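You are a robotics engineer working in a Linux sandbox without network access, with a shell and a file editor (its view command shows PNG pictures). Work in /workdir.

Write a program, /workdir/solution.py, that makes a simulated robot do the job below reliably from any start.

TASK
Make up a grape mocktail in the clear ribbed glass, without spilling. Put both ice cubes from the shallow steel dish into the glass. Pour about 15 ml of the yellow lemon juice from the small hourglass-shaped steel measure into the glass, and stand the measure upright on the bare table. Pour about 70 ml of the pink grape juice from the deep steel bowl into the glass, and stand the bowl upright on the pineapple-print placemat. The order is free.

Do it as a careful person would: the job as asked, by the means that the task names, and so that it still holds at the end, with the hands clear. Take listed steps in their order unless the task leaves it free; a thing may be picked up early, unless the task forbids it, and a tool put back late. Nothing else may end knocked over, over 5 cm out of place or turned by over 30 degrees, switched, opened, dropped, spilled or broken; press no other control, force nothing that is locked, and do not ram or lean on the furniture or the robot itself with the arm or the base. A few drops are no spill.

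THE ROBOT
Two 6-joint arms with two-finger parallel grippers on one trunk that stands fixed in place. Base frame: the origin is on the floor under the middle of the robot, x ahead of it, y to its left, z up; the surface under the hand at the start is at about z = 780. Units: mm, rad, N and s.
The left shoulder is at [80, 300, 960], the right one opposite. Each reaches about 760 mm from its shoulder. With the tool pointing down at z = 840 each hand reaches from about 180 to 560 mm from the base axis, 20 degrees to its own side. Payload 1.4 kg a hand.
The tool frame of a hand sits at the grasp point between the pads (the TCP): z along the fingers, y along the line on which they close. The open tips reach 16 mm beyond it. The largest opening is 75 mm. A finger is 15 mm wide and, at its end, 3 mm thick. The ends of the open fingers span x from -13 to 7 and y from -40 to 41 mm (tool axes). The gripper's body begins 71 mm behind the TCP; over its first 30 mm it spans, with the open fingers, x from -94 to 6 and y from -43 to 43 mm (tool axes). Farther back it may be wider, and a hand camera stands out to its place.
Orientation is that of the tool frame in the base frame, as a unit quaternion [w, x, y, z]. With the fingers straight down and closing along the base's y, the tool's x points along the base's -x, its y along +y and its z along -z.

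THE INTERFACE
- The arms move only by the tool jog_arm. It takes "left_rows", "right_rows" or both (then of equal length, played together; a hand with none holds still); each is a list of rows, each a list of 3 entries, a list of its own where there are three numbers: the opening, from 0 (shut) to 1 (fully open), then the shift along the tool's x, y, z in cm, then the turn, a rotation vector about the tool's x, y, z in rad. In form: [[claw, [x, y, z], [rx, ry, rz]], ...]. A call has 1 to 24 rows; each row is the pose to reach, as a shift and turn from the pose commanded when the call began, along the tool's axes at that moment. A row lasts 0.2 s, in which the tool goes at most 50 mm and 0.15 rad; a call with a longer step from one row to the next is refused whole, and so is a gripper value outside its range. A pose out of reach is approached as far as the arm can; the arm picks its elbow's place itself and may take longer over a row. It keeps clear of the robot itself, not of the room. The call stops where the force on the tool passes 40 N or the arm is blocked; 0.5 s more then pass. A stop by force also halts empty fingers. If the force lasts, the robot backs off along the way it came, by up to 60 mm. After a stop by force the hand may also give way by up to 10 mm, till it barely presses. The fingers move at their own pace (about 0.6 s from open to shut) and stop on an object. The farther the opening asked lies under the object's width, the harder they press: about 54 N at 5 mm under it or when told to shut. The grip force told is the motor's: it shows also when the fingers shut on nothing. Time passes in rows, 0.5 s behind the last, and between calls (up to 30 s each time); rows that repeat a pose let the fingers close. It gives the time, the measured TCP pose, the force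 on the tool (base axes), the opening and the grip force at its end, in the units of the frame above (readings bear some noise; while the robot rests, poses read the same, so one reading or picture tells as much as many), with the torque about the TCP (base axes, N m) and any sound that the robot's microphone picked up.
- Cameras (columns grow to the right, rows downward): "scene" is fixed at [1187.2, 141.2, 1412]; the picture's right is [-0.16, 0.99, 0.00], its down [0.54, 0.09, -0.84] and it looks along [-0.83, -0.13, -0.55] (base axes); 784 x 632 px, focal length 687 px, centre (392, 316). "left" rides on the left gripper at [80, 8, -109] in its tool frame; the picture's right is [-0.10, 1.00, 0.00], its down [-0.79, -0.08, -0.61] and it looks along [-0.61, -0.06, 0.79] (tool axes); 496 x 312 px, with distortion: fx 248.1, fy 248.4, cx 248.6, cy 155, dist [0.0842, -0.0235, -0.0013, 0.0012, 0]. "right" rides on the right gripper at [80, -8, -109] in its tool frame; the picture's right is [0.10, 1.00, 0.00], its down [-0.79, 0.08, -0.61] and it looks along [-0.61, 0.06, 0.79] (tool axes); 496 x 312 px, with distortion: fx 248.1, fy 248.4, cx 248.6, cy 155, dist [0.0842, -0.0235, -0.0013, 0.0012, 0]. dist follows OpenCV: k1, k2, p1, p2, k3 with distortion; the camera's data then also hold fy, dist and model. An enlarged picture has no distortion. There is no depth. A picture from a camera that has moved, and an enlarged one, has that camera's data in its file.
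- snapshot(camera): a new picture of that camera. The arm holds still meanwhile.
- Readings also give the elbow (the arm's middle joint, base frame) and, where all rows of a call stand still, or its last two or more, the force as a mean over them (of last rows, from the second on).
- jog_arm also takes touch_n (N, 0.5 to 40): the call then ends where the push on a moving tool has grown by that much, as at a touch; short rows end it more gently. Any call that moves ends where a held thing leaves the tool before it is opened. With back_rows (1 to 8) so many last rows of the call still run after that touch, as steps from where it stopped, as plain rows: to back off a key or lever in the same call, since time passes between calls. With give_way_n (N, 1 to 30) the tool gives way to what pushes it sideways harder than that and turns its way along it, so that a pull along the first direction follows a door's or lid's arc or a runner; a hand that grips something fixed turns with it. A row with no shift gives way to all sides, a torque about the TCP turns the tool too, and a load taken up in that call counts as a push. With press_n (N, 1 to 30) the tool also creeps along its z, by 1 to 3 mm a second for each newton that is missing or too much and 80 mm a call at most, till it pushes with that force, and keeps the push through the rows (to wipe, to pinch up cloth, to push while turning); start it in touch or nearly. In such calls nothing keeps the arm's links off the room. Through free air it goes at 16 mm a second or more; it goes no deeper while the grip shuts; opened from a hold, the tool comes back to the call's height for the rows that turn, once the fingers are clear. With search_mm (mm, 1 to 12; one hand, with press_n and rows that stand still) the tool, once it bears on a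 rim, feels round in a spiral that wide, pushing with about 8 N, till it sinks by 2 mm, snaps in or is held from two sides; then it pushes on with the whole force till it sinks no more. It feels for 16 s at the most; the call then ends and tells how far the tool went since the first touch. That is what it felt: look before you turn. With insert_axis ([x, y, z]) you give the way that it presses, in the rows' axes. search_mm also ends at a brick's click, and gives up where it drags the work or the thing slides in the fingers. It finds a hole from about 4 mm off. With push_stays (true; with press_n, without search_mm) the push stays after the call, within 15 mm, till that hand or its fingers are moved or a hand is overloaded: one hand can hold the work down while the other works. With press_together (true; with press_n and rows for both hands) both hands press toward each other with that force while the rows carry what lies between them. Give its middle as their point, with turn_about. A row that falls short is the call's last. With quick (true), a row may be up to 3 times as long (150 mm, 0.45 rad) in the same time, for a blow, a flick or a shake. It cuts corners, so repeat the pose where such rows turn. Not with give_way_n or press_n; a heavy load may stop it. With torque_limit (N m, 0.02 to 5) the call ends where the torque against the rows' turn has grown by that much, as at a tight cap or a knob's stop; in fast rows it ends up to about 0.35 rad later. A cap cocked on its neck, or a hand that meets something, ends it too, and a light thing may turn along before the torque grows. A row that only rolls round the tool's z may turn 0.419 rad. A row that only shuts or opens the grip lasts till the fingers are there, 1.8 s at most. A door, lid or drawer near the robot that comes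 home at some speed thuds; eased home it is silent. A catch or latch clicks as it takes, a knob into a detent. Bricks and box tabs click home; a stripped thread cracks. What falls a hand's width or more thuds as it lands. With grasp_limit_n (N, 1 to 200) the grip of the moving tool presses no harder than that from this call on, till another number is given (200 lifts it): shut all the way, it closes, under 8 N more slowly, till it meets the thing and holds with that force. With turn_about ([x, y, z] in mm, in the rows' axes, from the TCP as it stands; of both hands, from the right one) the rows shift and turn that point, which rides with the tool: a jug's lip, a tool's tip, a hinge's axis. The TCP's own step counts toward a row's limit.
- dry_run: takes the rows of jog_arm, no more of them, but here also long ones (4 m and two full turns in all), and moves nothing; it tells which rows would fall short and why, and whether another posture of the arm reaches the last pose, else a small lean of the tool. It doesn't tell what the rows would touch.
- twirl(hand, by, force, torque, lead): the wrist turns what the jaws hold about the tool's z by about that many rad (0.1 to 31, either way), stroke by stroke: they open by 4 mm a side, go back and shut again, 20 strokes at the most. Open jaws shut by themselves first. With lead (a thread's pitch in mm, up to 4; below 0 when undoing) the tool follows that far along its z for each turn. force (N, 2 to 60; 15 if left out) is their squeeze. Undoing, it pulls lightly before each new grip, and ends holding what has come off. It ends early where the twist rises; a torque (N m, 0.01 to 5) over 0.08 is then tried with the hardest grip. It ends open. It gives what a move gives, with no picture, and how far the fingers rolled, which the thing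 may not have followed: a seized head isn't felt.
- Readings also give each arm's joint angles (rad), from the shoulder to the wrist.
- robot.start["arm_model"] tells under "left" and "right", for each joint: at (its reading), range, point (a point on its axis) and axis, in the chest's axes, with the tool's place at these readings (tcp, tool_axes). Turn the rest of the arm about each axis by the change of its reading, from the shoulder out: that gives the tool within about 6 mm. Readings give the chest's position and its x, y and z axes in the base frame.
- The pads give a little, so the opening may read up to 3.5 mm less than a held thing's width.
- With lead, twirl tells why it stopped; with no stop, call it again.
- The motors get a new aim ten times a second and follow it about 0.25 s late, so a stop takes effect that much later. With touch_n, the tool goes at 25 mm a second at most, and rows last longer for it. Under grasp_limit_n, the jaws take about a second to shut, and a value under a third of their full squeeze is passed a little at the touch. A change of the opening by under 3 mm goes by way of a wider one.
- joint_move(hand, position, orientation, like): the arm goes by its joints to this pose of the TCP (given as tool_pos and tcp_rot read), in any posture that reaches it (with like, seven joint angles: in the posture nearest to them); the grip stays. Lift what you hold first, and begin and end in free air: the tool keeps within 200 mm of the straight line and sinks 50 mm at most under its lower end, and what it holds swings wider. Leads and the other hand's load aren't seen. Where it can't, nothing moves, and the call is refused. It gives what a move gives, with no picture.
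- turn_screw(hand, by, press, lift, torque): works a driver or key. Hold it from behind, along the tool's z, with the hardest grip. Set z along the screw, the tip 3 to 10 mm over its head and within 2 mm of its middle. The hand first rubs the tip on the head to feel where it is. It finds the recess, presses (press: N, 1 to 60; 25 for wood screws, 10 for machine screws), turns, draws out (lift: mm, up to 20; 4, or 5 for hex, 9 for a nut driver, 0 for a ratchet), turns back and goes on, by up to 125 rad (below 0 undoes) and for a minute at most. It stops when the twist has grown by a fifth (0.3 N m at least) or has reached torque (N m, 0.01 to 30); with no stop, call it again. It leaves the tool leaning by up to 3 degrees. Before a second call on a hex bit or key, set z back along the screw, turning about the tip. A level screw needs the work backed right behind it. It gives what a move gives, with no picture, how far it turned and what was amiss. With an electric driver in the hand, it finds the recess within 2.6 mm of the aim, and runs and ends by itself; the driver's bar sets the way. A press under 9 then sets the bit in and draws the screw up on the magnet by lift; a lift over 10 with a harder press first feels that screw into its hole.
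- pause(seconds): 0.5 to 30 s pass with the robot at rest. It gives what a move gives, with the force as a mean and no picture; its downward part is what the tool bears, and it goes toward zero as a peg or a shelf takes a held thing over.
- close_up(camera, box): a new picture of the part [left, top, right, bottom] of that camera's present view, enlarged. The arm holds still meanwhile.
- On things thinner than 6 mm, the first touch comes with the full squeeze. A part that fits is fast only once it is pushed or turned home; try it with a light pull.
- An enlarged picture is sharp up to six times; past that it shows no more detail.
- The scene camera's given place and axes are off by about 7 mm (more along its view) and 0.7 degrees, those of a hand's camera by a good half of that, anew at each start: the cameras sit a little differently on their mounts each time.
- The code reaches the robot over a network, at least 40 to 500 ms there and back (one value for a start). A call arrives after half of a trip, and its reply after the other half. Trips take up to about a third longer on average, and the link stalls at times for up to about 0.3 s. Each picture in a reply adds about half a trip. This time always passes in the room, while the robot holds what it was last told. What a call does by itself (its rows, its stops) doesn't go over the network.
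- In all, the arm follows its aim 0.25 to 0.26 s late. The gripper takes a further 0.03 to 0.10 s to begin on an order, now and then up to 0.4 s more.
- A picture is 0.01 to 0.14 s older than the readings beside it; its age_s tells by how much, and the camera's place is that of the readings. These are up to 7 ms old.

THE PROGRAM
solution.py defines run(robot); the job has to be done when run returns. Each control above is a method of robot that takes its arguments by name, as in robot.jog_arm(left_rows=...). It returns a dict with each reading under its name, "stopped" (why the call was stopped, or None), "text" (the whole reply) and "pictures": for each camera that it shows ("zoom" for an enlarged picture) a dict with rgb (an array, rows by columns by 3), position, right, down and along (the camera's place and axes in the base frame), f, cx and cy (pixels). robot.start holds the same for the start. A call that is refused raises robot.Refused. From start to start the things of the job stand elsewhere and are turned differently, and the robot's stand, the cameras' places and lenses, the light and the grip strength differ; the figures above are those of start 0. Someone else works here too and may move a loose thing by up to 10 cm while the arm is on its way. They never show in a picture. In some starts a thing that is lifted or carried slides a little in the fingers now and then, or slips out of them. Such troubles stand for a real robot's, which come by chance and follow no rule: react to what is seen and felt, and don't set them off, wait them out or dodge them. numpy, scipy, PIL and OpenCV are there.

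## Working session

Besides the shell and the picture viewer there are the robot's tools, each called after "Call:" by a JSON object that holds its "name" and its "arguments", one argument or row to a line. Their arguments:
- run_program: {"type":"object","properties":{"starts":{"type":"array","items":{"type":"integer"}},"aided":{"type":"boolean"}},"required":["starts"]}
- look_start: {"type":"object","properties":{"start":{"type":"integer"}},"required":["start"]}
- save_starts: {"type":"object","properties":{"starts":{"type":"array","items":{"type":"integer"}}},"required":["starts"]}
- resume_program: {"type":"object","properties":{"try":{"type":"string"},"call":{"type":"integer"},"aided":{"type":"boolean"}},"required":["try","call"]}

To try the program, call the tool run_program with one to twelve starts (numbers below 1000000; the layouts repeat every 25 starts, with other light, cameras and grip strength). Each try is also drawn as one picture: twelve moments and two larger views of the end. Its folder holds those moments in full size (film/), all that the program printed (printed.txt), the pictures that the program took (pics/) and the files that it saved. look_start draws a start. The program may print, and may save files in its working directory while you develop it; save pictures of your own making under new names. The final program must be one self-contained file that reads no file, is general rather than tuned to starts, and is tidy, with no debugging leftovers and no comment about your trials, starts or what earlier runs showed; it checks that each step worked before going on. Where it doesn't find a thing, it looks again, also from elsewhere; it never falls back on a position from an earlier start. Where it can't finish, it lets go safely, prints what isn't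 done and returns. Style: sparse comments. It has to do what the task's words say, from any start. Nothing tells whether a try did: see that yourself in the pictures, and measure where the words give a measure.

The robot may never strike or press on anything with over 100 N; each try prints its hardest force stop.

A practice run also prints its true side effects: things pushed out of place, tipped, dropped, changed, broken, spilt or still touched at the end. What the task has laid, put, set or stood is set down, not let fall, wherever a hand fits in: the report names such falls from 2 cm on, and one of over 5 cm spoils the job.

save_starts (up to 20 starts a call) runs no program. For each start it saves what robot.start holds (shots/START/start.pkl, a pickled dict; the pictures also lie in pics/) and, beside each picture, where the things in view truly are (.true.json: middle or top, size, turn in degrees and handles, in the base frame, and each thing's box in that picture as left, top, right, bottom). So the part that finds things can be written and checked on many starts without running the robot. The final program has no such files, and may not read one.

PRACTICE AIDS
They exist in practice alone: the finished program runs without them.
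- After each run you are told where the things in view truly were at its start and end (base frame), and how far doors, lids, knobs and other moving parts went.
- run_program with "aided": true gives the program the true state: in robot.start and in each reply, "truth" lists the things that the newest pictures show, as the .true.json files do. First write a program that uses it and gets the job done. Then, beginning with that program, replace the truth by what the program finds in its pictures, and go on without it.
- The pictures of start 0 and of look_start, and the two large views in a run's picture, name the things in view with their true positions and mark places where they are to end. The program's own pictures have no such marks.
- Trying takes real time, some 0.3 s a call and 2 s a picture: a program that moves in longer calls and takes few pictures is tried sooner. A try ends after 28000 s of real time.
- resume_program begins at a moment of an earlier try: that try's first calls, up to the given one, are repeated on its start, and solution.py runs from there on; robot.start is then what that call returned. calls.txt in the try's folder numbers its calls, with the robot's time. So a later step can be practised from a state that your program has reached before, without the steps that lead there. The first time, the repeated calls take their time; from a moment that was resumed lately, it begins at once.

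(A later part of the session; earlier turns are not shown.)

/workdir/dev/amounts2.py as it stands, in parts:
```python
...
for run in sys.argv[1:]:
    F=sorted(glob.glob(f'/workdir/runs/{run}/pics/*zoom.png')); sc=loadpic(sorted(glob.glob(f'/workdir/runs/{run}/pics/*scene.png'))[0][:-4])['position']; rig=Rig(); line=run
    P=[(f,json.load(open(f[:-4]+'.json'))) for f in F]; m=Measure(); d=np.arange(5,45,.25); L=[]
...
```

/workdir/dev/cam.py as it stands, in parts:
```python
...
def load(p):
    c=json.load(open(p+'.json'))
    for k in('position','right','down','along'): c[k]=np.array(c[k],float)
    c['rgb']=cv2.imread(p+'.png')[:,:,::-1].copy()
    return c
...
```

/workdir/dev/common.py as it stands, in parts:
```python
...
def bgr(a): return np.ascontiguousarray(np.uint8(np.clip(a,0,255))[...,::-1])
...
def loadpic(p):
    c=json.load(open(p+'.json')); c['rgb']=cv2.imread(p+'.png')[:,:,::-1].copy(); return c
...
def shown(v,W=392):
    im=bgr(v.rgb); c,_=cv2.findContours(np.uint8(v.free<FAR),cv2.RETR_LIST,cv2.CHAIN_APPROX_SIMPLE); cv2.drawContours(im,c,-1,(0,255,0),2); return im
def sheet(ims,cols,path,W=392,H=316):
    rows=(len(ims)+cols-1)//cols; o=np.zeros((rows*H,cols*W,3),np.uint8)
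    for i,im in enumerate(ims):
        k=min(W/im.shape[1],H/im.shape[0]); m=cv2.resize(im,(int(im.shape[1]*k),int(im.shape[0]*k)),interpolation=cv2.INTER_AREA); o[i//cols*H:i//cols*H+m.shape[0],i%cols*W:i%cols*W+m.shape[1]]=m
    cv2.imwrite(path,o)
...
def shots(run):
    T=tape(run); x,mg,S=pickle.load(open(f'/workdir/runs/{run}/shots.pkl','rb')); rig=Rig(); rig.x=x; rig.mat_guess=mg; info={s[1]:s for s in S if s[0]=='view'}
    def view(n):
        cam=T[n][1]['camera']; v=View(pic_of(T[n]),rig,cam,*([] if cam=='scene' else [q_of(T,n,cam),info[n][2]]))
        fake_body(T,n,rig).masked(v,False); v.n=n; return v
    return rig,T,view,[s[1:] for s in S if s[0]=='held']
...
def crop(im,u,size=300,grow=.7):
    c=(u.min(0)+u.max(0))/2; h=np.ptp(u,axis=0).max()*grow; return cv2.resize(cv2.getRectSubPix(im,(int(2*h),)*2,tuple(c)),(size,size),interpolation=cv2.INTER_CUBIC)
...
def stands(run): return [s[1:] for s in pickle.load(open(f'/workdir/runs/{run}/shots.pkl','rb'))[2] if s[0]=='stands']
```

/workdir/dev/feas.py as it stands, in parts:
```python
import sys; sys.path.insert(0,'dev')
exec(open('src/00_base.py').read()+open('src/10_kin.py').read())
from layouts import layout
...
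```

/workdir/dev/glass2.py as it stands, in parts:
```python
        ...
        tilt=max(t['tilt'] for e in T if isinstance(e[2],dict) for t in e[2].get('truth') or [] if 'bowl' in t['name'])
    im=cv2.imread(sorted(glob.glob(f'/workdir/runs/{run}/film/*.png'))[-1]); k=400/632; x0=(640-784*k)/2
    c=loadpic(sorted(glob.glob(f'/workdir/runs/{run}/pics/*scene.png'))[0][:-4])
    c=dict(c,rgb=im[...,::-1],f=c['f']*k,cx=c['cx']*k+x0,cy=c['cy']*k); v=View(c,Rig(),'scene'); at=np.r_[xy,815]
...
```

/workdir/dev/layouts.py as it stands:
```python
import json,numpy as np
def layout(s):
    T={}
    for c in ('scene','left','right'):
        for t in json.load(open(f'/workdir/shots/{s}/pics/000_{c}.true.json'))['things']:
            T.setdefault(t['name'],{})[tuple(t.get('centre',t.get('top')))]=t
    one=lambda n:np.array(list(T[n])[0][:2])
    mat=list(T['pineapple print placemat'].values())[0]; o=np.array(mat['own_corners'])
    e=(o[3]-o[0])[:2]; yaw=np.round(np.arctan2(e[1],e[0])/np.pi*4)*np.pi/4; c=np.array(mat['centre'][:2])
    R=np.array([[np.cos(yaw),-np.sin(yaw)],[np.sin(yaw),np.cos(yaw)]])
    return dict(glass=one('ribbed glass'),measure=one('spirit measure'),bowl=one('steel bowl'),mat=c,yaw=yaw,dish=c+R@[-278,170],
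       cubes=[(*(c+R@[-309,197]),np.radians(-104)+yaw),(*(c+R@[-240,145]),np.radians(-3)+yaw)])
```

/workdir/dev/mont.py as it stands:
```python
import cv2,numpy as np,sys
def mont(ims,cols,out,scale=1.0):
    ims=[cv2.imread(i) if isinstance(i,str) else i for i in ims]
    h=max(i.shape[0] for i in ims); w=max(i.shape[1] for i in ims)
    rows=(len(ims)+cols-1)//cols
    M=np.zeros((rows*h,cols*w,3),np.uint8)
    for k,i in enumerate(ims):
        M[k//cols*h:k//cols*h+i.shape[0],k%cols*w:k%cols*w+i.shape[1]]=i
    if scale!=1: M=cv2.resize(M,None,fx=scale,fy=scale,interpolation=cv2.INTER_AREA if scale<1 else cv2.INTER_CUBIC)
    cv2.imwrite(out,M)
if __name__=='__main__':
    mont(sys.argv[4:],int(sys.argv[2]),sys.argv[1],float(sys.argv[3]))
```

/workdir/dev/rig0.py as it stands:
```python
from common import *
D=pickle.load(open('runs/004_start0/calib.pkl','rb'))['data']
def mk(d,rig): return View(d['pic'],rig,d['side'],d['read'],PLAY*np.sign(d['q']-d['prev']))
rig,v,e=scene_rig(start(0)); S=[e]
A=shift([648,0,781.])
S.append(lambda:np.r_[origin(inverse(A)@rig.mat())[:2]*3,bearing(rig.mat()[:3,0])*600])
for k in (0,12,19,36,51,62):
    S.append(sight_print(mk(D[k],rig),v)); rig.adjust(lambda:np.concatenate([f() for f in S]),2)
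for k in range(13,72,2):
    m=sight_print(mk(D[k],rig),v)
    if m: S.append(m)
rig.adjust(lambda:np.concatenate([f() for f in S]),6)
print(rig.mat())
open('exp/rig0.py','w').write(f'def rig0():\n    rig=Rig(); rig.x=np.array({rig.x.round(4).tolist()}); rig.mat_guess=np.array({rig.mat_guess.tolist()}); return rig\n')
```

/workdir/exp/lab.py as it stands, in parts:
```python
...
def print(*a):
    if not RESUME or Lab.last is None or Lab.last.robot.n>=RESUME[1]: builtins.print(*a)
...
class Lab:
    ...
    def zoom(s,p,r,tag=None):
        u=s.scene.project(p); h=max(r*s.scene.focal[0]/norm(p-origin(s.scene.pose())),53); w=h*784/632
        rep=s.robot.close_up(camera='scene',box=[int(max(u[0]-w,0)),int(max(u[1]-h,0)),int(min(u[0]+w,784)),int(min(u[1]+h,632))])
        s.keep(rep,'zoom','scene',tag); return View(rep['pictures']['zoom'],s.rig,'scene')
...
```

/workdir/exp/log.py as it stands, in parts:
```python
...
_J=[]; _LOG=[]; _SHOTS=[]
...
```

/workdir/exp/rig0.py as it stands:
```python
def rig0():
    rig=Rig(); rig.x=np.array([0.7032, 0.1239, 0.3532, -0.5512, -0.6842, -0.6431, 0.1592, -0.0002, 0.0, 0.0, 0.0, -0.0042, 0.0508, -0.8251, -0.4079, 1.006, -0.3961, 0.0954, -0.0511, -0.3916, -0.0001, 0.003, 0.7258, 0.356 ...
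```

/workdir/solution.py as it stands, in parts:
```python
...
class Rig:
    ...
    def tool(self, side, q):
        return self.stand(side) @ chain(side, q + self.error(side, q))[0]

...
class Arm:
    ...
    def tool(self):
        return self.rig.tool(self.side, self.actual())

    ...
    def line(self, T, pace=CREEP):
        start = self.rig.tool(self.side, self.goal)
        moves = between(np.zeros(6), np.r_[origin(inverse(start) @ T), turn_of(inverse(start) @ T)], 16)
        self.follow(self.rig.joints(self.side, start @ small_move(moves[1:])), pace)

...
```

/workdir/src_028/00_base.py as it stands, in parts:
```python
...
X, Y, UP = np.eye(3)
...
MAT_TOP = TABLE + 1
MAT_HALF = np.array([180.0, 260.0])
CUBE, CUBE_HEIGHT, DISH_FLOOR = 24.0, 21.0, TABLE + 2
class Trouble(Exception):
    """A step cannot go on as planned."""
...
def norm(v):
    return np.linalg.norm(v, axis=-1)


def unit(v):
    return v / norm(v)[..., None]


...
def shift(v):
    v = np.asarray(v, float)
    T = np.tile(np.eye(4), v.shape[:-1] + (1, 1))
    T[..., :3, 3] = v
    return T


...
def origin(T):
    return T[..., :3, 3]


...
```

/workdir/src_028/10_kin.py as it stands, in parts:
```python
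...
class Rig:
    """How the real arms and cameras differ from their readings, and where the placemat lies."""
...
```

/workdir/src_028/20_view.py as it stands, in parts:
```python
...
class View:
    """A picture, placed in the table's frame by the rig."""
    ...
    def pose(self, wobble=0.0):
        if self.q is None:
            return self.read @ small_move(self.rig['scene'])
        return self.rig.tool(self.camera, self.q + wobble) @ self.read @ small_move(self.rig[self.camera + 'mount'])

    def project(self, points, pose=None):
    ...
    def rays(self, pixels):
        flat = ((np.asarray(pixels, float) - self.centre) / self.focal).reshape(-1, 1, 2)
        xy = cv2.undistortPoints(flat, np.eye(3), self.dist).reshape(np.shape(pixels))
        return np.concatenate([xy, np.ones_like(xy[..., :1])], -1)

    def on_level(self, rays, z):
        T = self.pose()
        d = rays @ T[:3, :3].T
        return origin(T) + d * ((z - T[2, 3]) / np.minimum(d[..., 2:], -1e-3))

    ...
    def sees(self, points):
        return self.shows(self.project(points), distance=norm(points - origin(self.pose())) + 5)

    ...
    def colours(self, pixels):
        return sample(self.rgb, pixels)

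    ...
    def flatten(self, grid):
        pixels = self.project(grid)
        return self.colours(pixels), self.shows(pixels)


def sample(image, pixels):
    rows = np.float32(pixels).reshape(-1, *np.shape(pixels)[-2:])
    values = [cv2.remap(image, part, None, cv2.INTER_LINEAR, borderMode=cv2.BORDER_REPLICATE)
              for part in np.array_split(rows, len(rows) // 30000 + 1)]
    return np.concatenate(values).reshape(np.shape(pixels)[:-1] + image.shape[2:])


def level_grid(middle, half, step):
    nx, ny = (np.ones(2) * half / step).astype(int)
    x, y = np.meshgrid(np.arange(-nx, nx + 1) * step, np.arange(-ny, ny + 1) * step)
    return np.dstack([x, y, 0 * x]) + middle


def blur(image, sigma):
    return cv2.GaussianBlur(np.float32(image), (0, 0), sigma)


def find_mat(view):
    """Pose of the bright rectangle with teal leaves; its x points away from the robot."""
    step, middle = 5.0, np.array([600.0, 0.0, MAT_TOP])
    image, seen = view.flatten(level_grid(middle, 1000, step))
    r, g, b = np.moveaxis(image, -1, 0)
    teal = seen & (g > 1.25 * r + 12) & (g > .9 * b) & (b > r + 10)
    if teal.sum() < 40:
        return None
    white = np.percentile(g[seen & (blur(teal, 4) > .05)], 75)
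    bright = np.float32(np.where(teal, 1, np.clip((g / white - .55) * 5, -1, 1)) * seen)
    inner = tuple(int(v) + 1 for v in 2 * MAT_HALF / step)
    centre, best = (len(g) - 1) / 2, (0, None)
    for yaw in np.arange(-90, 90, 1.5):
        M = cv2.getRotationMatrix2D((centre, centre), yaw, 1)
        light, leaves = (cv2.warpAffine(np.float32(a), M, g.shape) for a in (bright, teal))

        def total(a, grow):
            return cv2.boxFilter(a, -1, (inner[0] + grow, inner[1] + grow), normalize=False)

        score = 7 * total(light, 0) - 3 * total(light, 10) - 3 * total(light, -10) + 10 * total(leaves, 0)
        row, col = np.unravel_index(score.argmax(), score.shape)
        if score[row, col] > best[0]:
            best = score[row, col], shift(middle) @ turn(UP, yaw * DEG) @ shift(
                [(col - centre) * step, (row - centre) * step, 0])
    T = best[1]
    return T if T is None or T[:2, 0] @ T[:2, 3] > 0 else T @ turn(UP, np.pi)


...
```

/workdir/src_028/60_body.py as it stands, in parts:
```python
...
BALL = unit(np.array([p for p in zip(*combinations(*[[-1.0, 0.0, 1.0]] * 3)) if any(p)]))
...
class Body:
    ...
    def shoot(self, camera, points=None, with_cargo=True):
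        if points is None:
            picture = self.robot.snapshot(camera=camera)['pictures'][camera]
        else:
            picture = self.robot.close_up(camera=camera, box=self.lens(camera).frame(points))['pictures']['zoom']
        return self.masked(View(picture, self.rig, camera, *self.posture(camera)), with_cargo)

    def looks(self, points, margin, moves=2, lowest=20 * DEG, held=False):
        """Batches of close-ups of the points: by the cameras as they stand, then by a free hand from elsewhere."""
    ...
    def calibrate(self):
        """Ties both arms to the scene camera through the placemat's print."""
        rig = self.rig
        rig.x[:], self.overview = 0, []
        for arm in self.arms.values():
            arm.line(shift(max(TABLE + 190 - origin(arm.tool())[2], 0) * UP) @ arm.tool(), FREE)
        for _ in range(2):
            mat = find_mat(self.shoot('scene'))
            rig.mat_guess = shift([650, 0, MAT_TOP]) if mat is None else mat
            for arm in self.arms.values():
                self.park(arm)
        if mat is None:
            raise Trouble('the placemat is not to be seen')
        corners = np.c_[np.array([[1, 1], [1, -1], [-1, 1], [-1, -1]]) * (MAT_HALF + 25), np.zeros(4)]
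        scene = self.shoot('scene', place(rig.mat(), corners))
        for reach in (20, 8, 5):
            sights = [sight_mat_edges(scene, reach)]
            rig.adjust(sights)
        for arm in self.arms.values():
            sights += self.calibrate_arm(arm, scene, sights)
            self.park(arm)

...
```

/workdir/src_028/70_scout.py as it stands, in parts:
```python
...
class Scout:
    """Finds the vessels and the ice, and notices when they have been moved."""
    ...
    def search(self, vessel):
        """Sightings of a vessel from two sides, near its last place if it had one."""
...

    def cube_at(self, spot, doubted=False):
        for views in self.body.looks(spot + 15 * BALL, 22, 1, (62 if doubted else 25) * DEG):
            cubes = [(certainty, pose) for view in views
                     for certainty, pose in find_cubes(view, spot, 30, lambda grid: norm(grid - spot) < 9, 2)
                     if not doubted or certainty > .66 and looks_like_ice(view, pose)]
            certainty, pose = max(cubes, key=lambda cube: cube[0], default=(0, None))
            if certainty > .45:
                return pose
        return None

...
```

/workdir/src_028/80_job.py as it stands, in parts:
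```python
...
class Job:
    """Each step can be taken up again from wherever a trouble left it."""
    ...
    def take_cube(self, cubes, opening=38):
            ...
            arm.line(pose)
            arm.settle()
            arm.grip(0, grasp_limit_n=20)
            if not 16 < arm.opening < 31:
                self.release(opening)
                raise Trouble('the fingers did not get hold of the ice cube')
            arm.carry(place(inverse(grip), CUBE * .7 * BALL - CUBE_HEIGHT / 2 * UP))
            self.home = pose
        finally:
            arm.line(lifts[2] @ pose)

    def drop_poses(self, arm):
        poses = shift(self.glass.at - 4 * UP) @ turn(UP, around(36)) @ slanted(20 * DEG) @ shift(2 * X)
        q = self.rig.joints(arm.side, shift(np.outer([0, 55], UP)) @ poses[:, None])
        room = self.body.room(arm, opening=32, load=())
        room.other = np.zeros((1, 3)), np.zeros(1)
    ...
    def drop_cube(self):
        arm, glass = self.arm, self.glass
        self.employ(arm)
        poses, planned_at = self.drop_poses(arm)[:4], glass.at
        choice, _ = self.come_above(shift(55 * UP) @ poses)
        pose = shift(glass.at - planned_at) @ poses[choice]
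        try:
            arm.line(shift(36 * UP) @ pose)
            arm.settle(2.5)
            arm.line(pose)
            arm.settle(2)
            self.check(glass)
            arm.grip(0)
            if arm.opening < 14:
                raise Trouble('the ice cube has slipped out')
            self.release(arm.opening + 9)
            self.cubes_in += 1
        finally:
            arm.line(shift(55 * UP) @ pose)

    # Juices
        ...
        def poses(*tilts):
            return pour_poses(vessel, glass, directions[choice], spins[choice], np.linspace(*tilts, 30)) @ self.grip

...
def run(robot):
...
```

View /workdir/view/a.png

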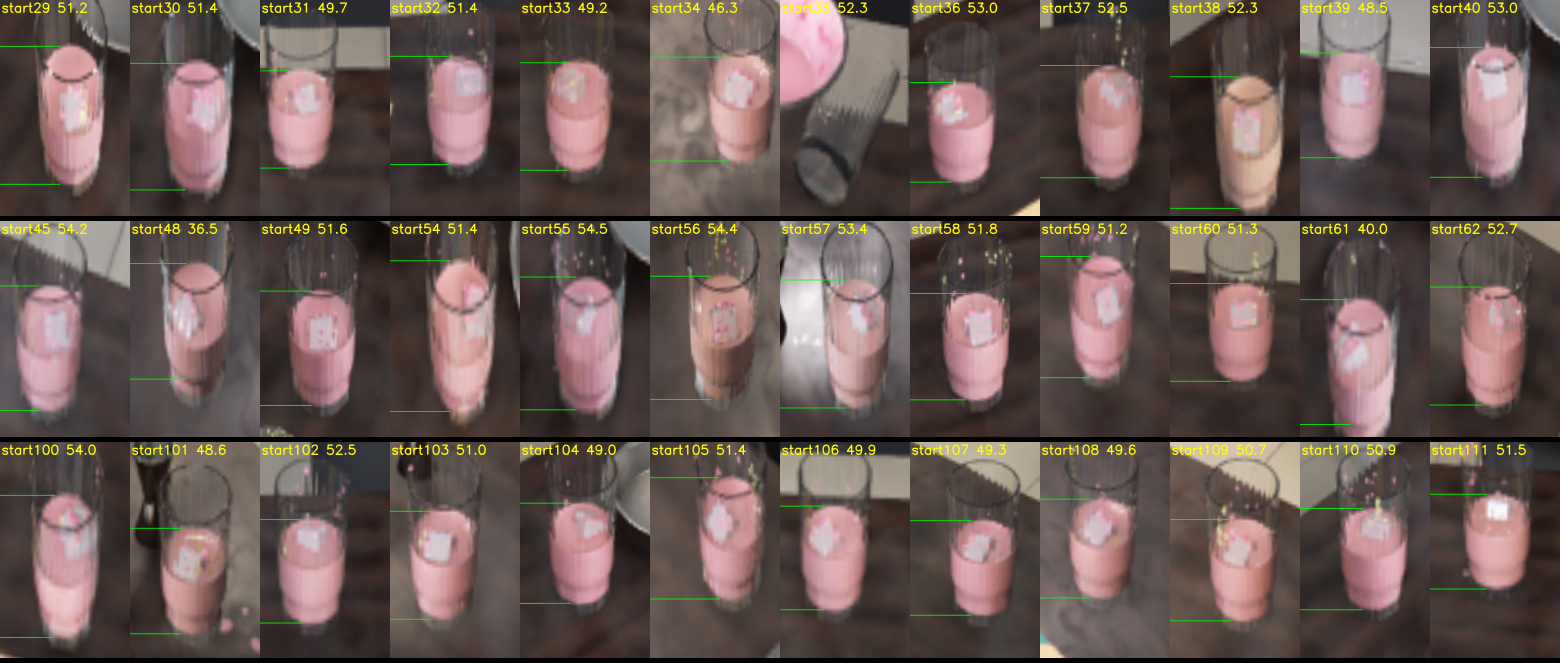

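```bash
cd /workdir && export OMP_NUM_THREADS=1; cat > dev/cubes2.py <<'E'
"""last scene close-up of the glass before any juice is in it, and the last film frame; RUN or RUN:x:y"""
from common import *
ims=[];ends=[]
for arg in sys.argv[1:]:
    run,*xy=arg.split(':'); s=int(run.split('start')[1]); places=[layout(s%25)['glass']]+([[float(a) for a in xy]] if xy else [])
    sc=loadpic(sorted(glob.glob(f'/workdir/runs/{run}/pics/*scene.png'))[0][:-4])['position']; best=None
    for f in sorted(glob.glob(f'/workdir/runs/{run}/pics/*zoom.png')):
        if json.load(open(f[:-4]+'.json'))['position']!=sc: continue
        w=View(loadpic(f[:-4]),Rig(),'scene'); mid=w.on_level(w.rays(w.size/2),895)
        if min(norm(mid[:2]-p) for p in places)>32: continue
        u=w.project(mid+[[0,0,-25],[0,0,-110]]); m=crop(bgr(w.rgb),u,260,.85); c=np.float32(m[70:190,90:170])
        if ((c[...,2]-c[...,0]>45)&(c[...,1]-c[...,0]>40)).mean()>.03 and best is not None: break
        best=m
    cv2.putText(best,run,(5,15),0,.5,(0,255,255),1); ims.append(best)
    e=cv2.imread(sorted(glob.glob(f'/workdir/runs/{run}/film/*.png'))[-1])[:,72:568].copy(); cv2.putText(e,run,(5,20),0,.7,(0,255,255),2); ends.append(e)
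sheet(ims,6,'/workdir/view/a.png',260,260); sheet(ends,4,'/workdir/view/b.png',420,339)
E
python dev/cubes2.py $(ls runs | grep -E '^029' | sed 's/029_start111/029_start111:368:-18/')
```

```text
Traceback (most recent call last):
  File "/workdir/dev/cubes2.py", line 16, in <module>
    sheet(ims,6,'/workdir/view/a.png',260,260); sheet(ends,4,'/workdir/view/b.png',420,339)
    ~~~~~^^^^^^^^^^^^^^^^^^^^^^^^^^^^^^^^^^^^^
  File "/workdir/dev/common.py", line 52, in sheet
    k=min(W/im.shape[1],H/im.shape[0]); m=cv2.resize(im,(int(im.shape[1]*k),int(im.shape[0]*k)),interpolation=cv2.INTER_AREA); o[i//cols*H:i//cols*H+m.shape[0],i%cols*W:i%cols*W+m.shape[1]]=m
            ^^^^^^^^
AttributeError: 'NoneType' object has no attribute 'shape'
```

View /workdir/view/a.png

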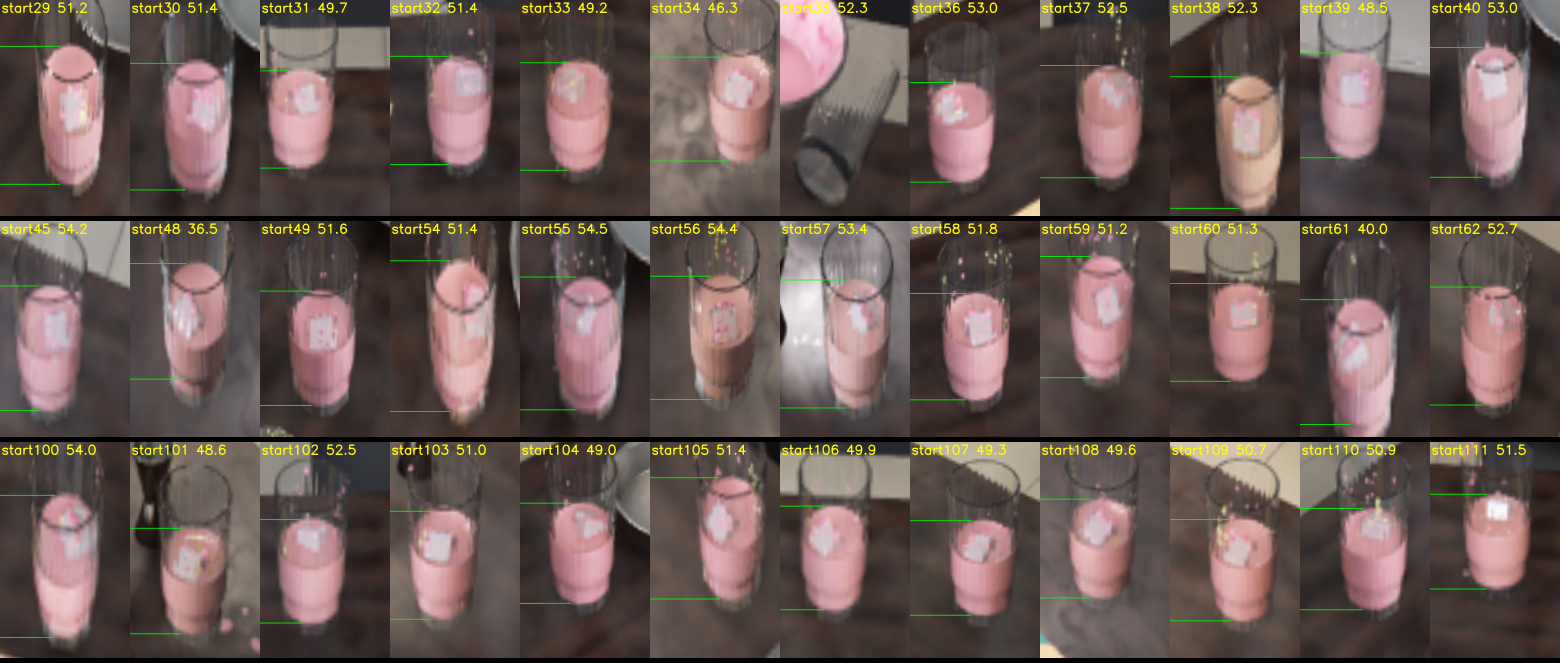

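View /workdir/view/b.png

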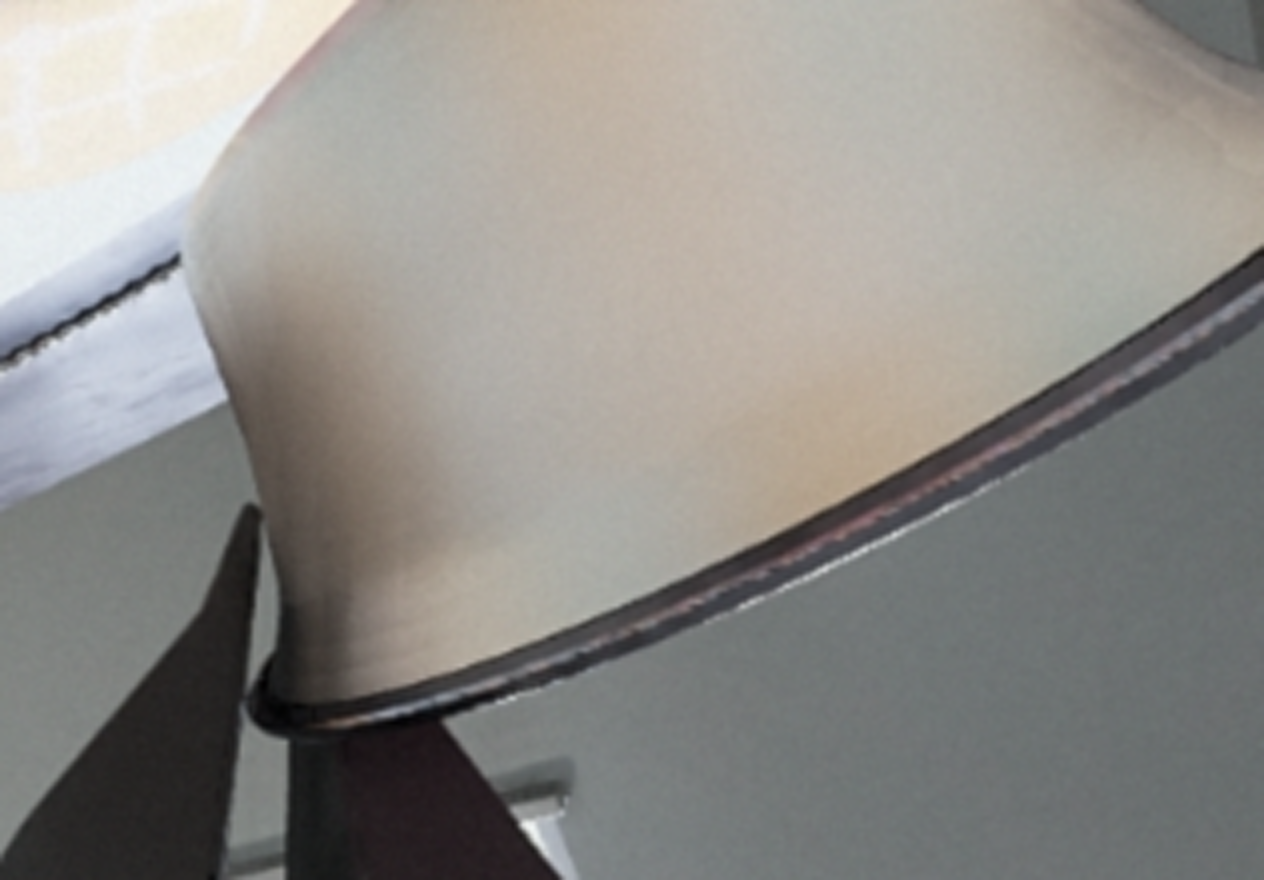

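```bash
cd /workdir && export OMP_NUM_THREADS=1; sed -i 's/for p in places)>32/for p in places)>55/' dev/cubes2.py; python dev/cubes2.py $(ls runs | grep -E '^029' | sed 's/029_start111/029_start111:368:-18/') && echo done
```

```text
done
```

View /workdir/view/a.png

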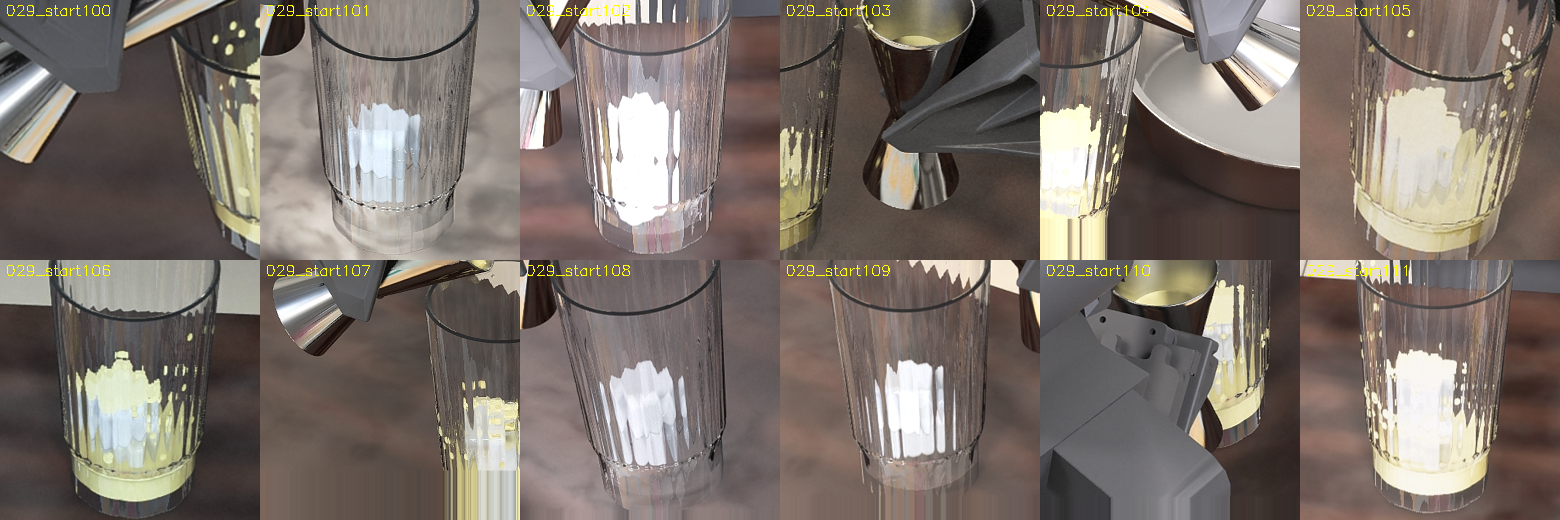

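View /workdir/view/b.png

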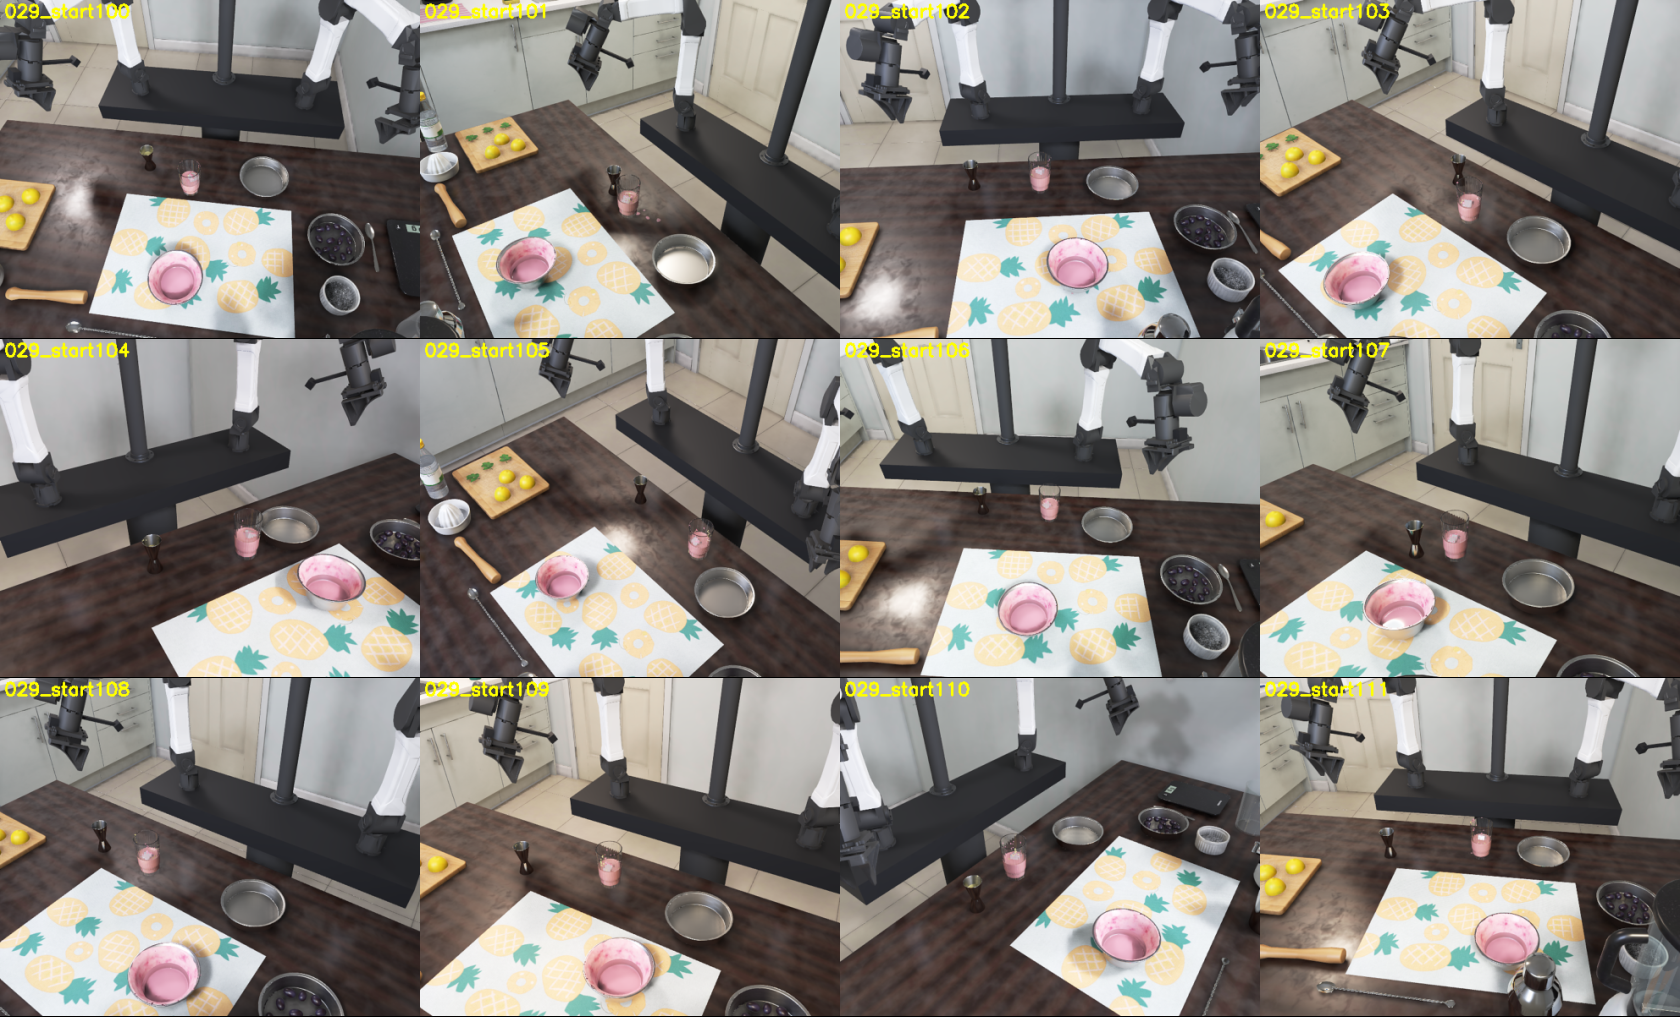

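```bash
cd /workdir && export OMP_NUM_THREADS=1; cp -r src src_029; cat > dev/t52.py <<'E'
from common import *
import re,collections
rows=[]; sounds=collections.Counter()
for run in sys.argv[1:]:
    rig,T,view,H=shots(run); L=open(f'/workdir/runs/{run}/log.txt').read().splitlines(); drops=[]; mode=None; end=9999
    for l in L:
        if '==' in l: mode=l.split()[3]
        m=re.search(r' grip (\d+) ',l)
        if mode=='drop_cube' and m and int(m[1])>20: drops.append(int(l.split()[0]))
        if mode=='pour': end=min(end,int(l.split()[0]))
    for n in drops: sounds[str([(k,v) for e in T[n:n+2] for k,v in e[2].items() if 'sound' in k or 'hear' in k]+re.findall(r'.*(?:sound|heard|thud).*',T[n][2].get('text','')))[:60]]+=1
    for n,name,at in stands(run):
        if name!='glass' or n>end: continue
        w=view(n); k=sum(n>d for d in drops); o=[]
        for z in (819,840):
            P=np.r_[at[:2],z]+np.vstack([r*BALL for r in (3,6,9,12)]); s=w.sees(P)
            o.append(np.percentile(w.colours(w.project(P))[s].min(-1),60) if s.mean()>.7 else np.nan)
        rows.append((run,n,w.camera,k,*o,unit(origin(w.pose())-at)[2],np.median(w.rgb.min(-1))))
pickle.dump(rows,open('/workdir/dev/ice.pkl','wb')); print(sounds)
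for cam in (True,False):
    for k in (0,1,2):
        A=np.array([r[4:6] for r in rows if (r[2]=='scene')==cam and r[3]==k]); print('scene' if cam else 'hand',k,np.isfinite(A).sum(0),np.nanpercentile(A,[0,2,10,50,90,98,100],axis=0).T.round().tolist())
E
time python dev/t52.py $(ls runs | grep -E '^02[478]' | grep -v start35)
```

```text
Counter({'[]': 68})
scene 0 [185 185] [[74.0, 75.0, 81.0, 111.0, 181.0, 223.0, 228.0], [74.0, 75.0, 80.0, 107.0, 172.0, 205.0, 205.0]]
scene 1 [140 140] [[76.0, 78.0, 154.0, 219.0, 246.0, 254.0, 255.0], [74.0, 75.0, 83.0, 114.0, 236.0, 241.0, 242.0]]
scene 2 [100 100] [[185.0, 185.0, 197.0, 231.0, 254.0, 255.0, 255.0], [75.0, 76.0, 100.0, 192.0, 232.0, 252.0, 255.0]]
hand 0 [ 77 129] [[55.0, 58.0, 71.0, 84.0, 109.0, 146.0, 224.0], [42.0, 52.0, 61.0, 86.0, 127.0, 206.0, 229.0]]
hand 1 [42 80] [[88.0, 107.0, 126.0, 170.0, 202.0, 245.0, 248.0], [52.0, 54.0, 62.0, 99.0, 182.0, 238.0, 244.0]]
hand 2 [10 11] [[181.0, 184.0, 197.0, 224.0, 253.0, 253.0, 253.0], [69.0, 78.0, 110.0, 201.0, 231.0, 243.0, 246.0]]
real	0m23.868s
user	0m21.737s
sys	0m1.672s
```

```bash
cd /workdir && export OMP_NUM_THREADS=1; cat > dev/t53.py <<'E'
from common import *
import re
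def change(a,b,P):
    s=a.sees(P)&b.sees(P)
    if s.mean()<.4: return np.nan
    t=[sample(blur(w.rgb.mean(-1),1.5*w.focal[0]/norm(origin(w.pose())-P[0])),w.project(P))[s] for w in (a,b)]
    return np.ptp(np.percentile(t[1]-t[0],[5,95]))
pos=[];neg=[]
for run in sys.argv[1:]:
    rig,T,view,H=shots(run); L=open(f'/workdir/runs/{run}/log.txt').read().splitlines(); drops=[]; mode=None
    for l in L:
        if '==' in l: mode=l.split()[3]
        m=re.search(r' grip (\d+) ',l)
        if mode=='drop_cube' and m and int(m[1])>20: drops.append(int(l.split()[0]))
    S=[(n,at) for n,name,at in stands(run) if name=='glass' and T[n][1]['camera']=='scene']
    for d in drops:
        B=[s for s in S if d-25<s[0]<d][-2:]; A=[s for s in S if d<s[0]<d+6][:1]
        if len(B)<2 or not A: pos.append(np.nan); continue
        P=B[-1][1]+np.vstack([level_grid(-z*UP,18,6).reshape(-1,3) for z in range(55,90,5)])
        pos.append(change(view(B[1][0]),view(A[0][0]),P)); neg.append(change(view(B[0][0]),view(B[1][0]),P))
print(np.sort(pos).round()); print(np.sort(neg).round())
E
time python dev/t53.py $(ls runs | grep -E '^02[478]' | grep -v start35)
```

```text
[ 15.  31.  36.  68.  72.  75.  84.  86.  88.  88.  88.  92.  95.  95.  97.  98.  99. 102. 103. 105. 108. 108. 113. 118. 119. 119. 119. 120. 120. 122. 124. 124. 125. 125. 125. 126. 128. 129. 129.
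 130. 130. 130. 131. 132. 134. 137. 139. 140. 141. 142. 143. 160. 162. 166. 174.  nan  nan  nan  nan  nan  nan  nan  nan  nan  nan  nan  nan  nan]
[ 1.  1.  1.  1.  1.  1.  1.  1.  1.  1.  1.  2.  2.  2.  2.  2.  2.  2.  2.  2.  2.  3.  3.  3.  3.  3.  4.  4.  4.  4.  4.  5.  5.  5.  5.  6.  6.  6.  6.  7.  7.  8.  8. 11. 11. 16. 26. 30. 38.
 38. 41. 46. 69. 77. 99.]
real	0m7.903s
user	0m7.022s
sys	0m0.664s
```

```bash
cd /workdir && export OMP_NUM_THREADS=1; python - <<'E'
import re
s=open('dev/t53.py').read()
s=s.replace("np.ptp(np.percentile(t[1]-t[0],[5,95]))","np.ptp(t[1]-t[0])").replace("range(55,90,5)","range(55,100,5)")
s=s.replace("neg.append(","pos[-1]<70 and (print(run,B[1][0],A[0][0],pos[-1]),I.extend(shown(view(n)) for n in (B[1][0],A[0][0]))); neg.append(").replace("pos=[];","I=[];pos=[];")
open('dev/t53.py','w').write(s+"sheet(I,4,'/workdir/view/a.png')\n")
E
python dev/t53.py $(ls runs | grep -E '^02[478]' | grep -v start35)
```

```text
027_start51 131 142 27.54358
[ 28.  96. 105. 107. 114. 121. 122. 128. 129. 130. 130. 134. 134. 135. 141. 145. 154. 156. 159. 165. 168. 168. 170. 171. 172. 173. 173. 176. 177. 180. 180. 182. 184. 190. 192. 193. 196. 198. 198.
 206. 217. 223. 223. 227. 231. 235. 242. 245. 248. 252. 262. 265. 283. 286. 304.  nan  nan  nan  nan  nan  nan  nan  nan  nan  nan  nan  nan  nan]
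[  2.   2.   3.   3.   4.   5.   6.   6.   8.   8.   9.   9.  10.  11.  14.  19.  33.  40.  44.  44.  51.  56.  67.  71.  75.  80.  83.  84.  89.  92.  93.  94.  96.  99. 104. 104. 106. 109. 109.
 113. 114. 114. 116. 124. 126. 130. 130. 130. 132. 143. 145. 154. 157. 158. 170.]
```

View /workdir/view/a.png

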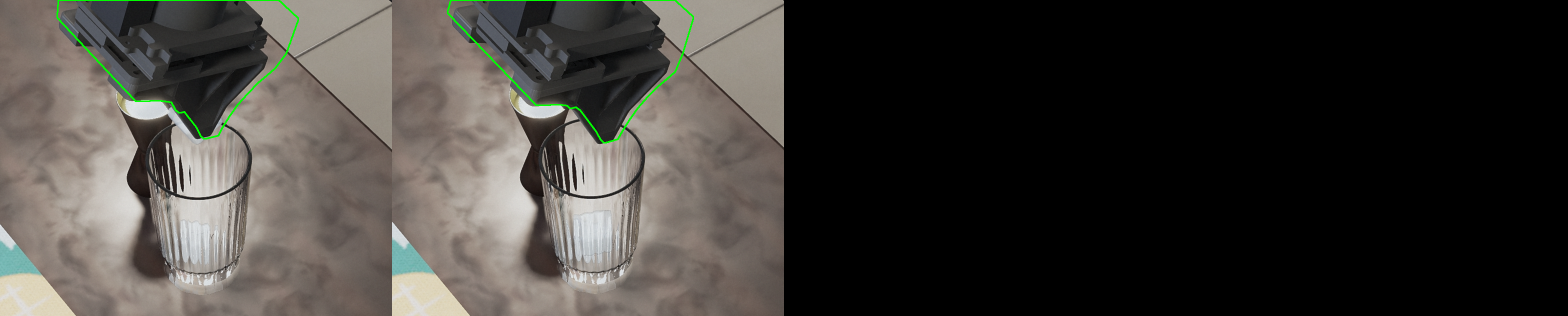

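```bash
cd /workdir && export OMP_NUM_THREADS=1; python - <<'E'
import sys; sys.path.insert(0,'dev')
def sub(p,a,b):
    s=open(p).read(); assert s.count(a)==1,(p,a,s.count(a)); open(p,'w').write(s.replace(a,b))
sub('src/00_base.py',"MAT_HALF = np.array","AHEAD = np.array([600.0, 0.0, MAT_TOP])\nMAT_HALF = np.array")
sub('src/20_view.py',"""    step, middle = 5.0, np.array([600.0, 0.0, MAT_TOP])
    image, seen = view.flatten(level_grid(middle, 1000, step))""","""    step = 5.0
    image, seen = view.flatten(level_grid(AHEAD, 1000, step))""")
sub('src/20_view.py',"score[row, col], shift(middle) @","score[row, col], shift(AHEAD) @")
sub('src/60_body.py',"""            rig.mat_guess = shift([650, 0, MAT_TOP]) if mat is None else mat
""","""            # With no placemat in sight, the arms just clear the view ahead for the next look.
            rig.mat_guess = shift(AHEAD) if mat is None else mat
""")
sub('src/05_things.py',""".9, 2.5

""",""".9, 2.5

    def lower_half(self):
        return np.vstack([level_grid(self.at - depth * UP, 18, 6).reshape(-1, 3) for depth in range(55, 100, 5)])

""")
sub('src/70_scout.py',"""    def cube_at(self""","""    def watch(self, points):
        return next(filter(None, self.body.looks(points, 5, 1)), []), points

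    def looks_the_same(self, views, points):
        \"\"\"Whether the cameras that watched the points show that nothing has happened there since.\"\"\"
        changes = []
        for before in views:
            after = self.body.shoot(before.camera, points)
            old, new = (sample(blur(view.rgb.mean(-1), 4), view.project(points)) for view in (before, after))
            changes += [*(new - old - np.median(new - old))[before.sees(points) & after.sees(points)]]
        return bool(changes) and np.ptp(changes) < 15

    def cube_at(self""")
sub('src/80_job.py',"""        pose = shift(glass.at - planned_at) @ poses[choice]
        try:""","""        pose = shift(glass.at - planned_at) @ poses[choice]
        watched = self.scout.watch(glass.lower_half())
        try:""")
sub('src/80_job.py',"""            self.cubes_in += 1
        finally:
            arm.line(shift(55 * UP) @ pose)
""","""        finally:
            arm.line(shift(55 * UP) @ pose)
        if self.scout.looks_the_same(*watched):
            self.lost_at.append(glass.at)
            raise Trouble('the ice cube has not arrived in the glass')
        self.cubes_in += 1
""")
E
cat src/*.py > solution.py; python dev/lint.py; head -c 2500 dev/fake.py; cat build.sh
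```

```text
undefined set()
unused set()
unknown attrs set()
long [] 1800
"""dry check of an experiment with an ideal fake robot"""
import sys,runpy,pickle,os,numpy as np
os.makedirs('/tmp/fake',exist_ok=True); os.chdir('/tmp/fake')
g={}; exec(compile(open('/workdir/solution.py').read(),'solution.py','exec'),g)
class R:
    class Refused(Exception): pass
    def __init__(s):
        s.start=pickle.load(open('/workdir/shots/0/start.pkl','rb')); s.state={k:v for k,v in s.start.items() if k!='pictures'}; s.t=0
        s.state['truth']=s.start['truth']=[dict(name=n,centre=c,yaw=y,tilt=0,foot_top_z=0) for n,c,y in (('steel bowl',[728,-50,812],0),('spirit measure',[368,-212,824],0),('ice cube',[339,197,792],-104),('ice cube',[408,145,792],-3))]
        s.T={k:g['chain'](k,g['Arm'](s,None,k).q)[0] for k in ('left','right')}
    def jog_arm(s,**kw):
        for k,sg in g['SIDES'].items():
            if k+'_rows' in kw:
                c,p,r=kw[k+'_rows'][-1]; s.T[k]=s.T[k]@g['small_move'](np.r_[np.array(p)*10,r]); q=g['solve'](k,s.T[k]); n=len(kw[k+'_rows'])
                s.state[k+'_joint angles']=[-sg*q[0],q[1],0,q[2],q[3],np.pi/2-sg*q[4],-sg*q[5]]; s.state[k+'_opening']=c*75
        s.t+=.5+.2*n; s.state['clock']=s.t
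        return dict(s.state,stopped=None)
    def pause(s,seconds): s.t+=seconds; return dict(s.state,stopped=None)
    def snapshot(s,camera): return dict(truth=s.state['truth'],pictures={camera:s.start['pictures'][camera]})
    def close_up(s,camera,box): return dict(truth=s.state['truth'],pictures={'zoom':s.start['pictures'][camera]})
r=R(); g['_run'](g['Tape'](r,record=False)); print('sim time',r.t)
#!/bin/bash
# usage: build.sh exp/eN.py [try call]
cd /workdir; cat src/*.py $1 exp/tape.py > solution.py
if [ -n "$2" ]; then echo "RESUME=('$2',$3)" >> solution.py; else echo "RESUME=()" >> solution.py; fi
```

```bash
cd /workdir && export OMP_NUM_THREADS=1; python - <<'E'
import re
def sub(p,a,b):
    s=open(p).read(); assert s.count(a)==1,(p,a,s.count(a)); open(p,'w').write(s.replace(a,b))
s=open('src/70_scout.py').read(); a=s.index("    def watch("); b=s.index("    def cube_at(")
s=s[:a]+'''    def watch(self, points):
        """Looks at the points, and gives a function that tells whether they still look the same."""
        def unchanged():
            if before is None:
                return False
            after = self.body.shoot(before.camera, points)
            seen = before.sees(points) & after.sees(points)
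            old, new = (sample(blur(view.rgb.mean(-1), 4), view.project(points)) for view in (before, after))
            return seen.mean() > .4 and np.ptp((new - old)[seen]) < 15

        before = next((views[0] for views in self.body.looks(points, 0, 1) if views), None)
        return unchanged

'''+s[b:]
open('src/70_scout.py','w').write(s)
sub('src/80_job.py',"watched = self","unchanged = self")
sub('src/80_job.py',"if self.scout.looks_the_same(*watched):","if unchanged():")
E
cat src/*.py > solution.py; python dev/lint.py
cat > exp/ice.py <<'E'
# dev: ice only; prints the change with and without a cube dropped
_ptp=np.ptp
def _p(a,*b,**k):
    o=_ptp(a,*b,**k)
    if _tb.extract_stack()[-2].name=='unchanged': print(_J[0].body.robot.n,_J[0]._why,round(float(o)),len(a),end='; ')
    return o
np.ptp=_p
_watch=Scout.watch
def _w(s,points):
    j=_J[0]; f=_watch(s,points); T=j.rig.tool(j.arm.side,j.arm.goal)
    j.arm.line(shift(-19*UP)@T); j.arm.line(T); j._why='no drop'; print([c.cell_contents.camera for c in f.__closure__ if isinstance(c.cell_contents,View)],f()); j._why='drop'
    return f
Scout.watch=_w
Job.add_juice=lambda s,v:None
E
./build.sh "exp/log.py exp/ice.py"; python -c "import solution"
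```

```text
undefined set()
unused set()
unknown attrs set()
long [] 1801
```

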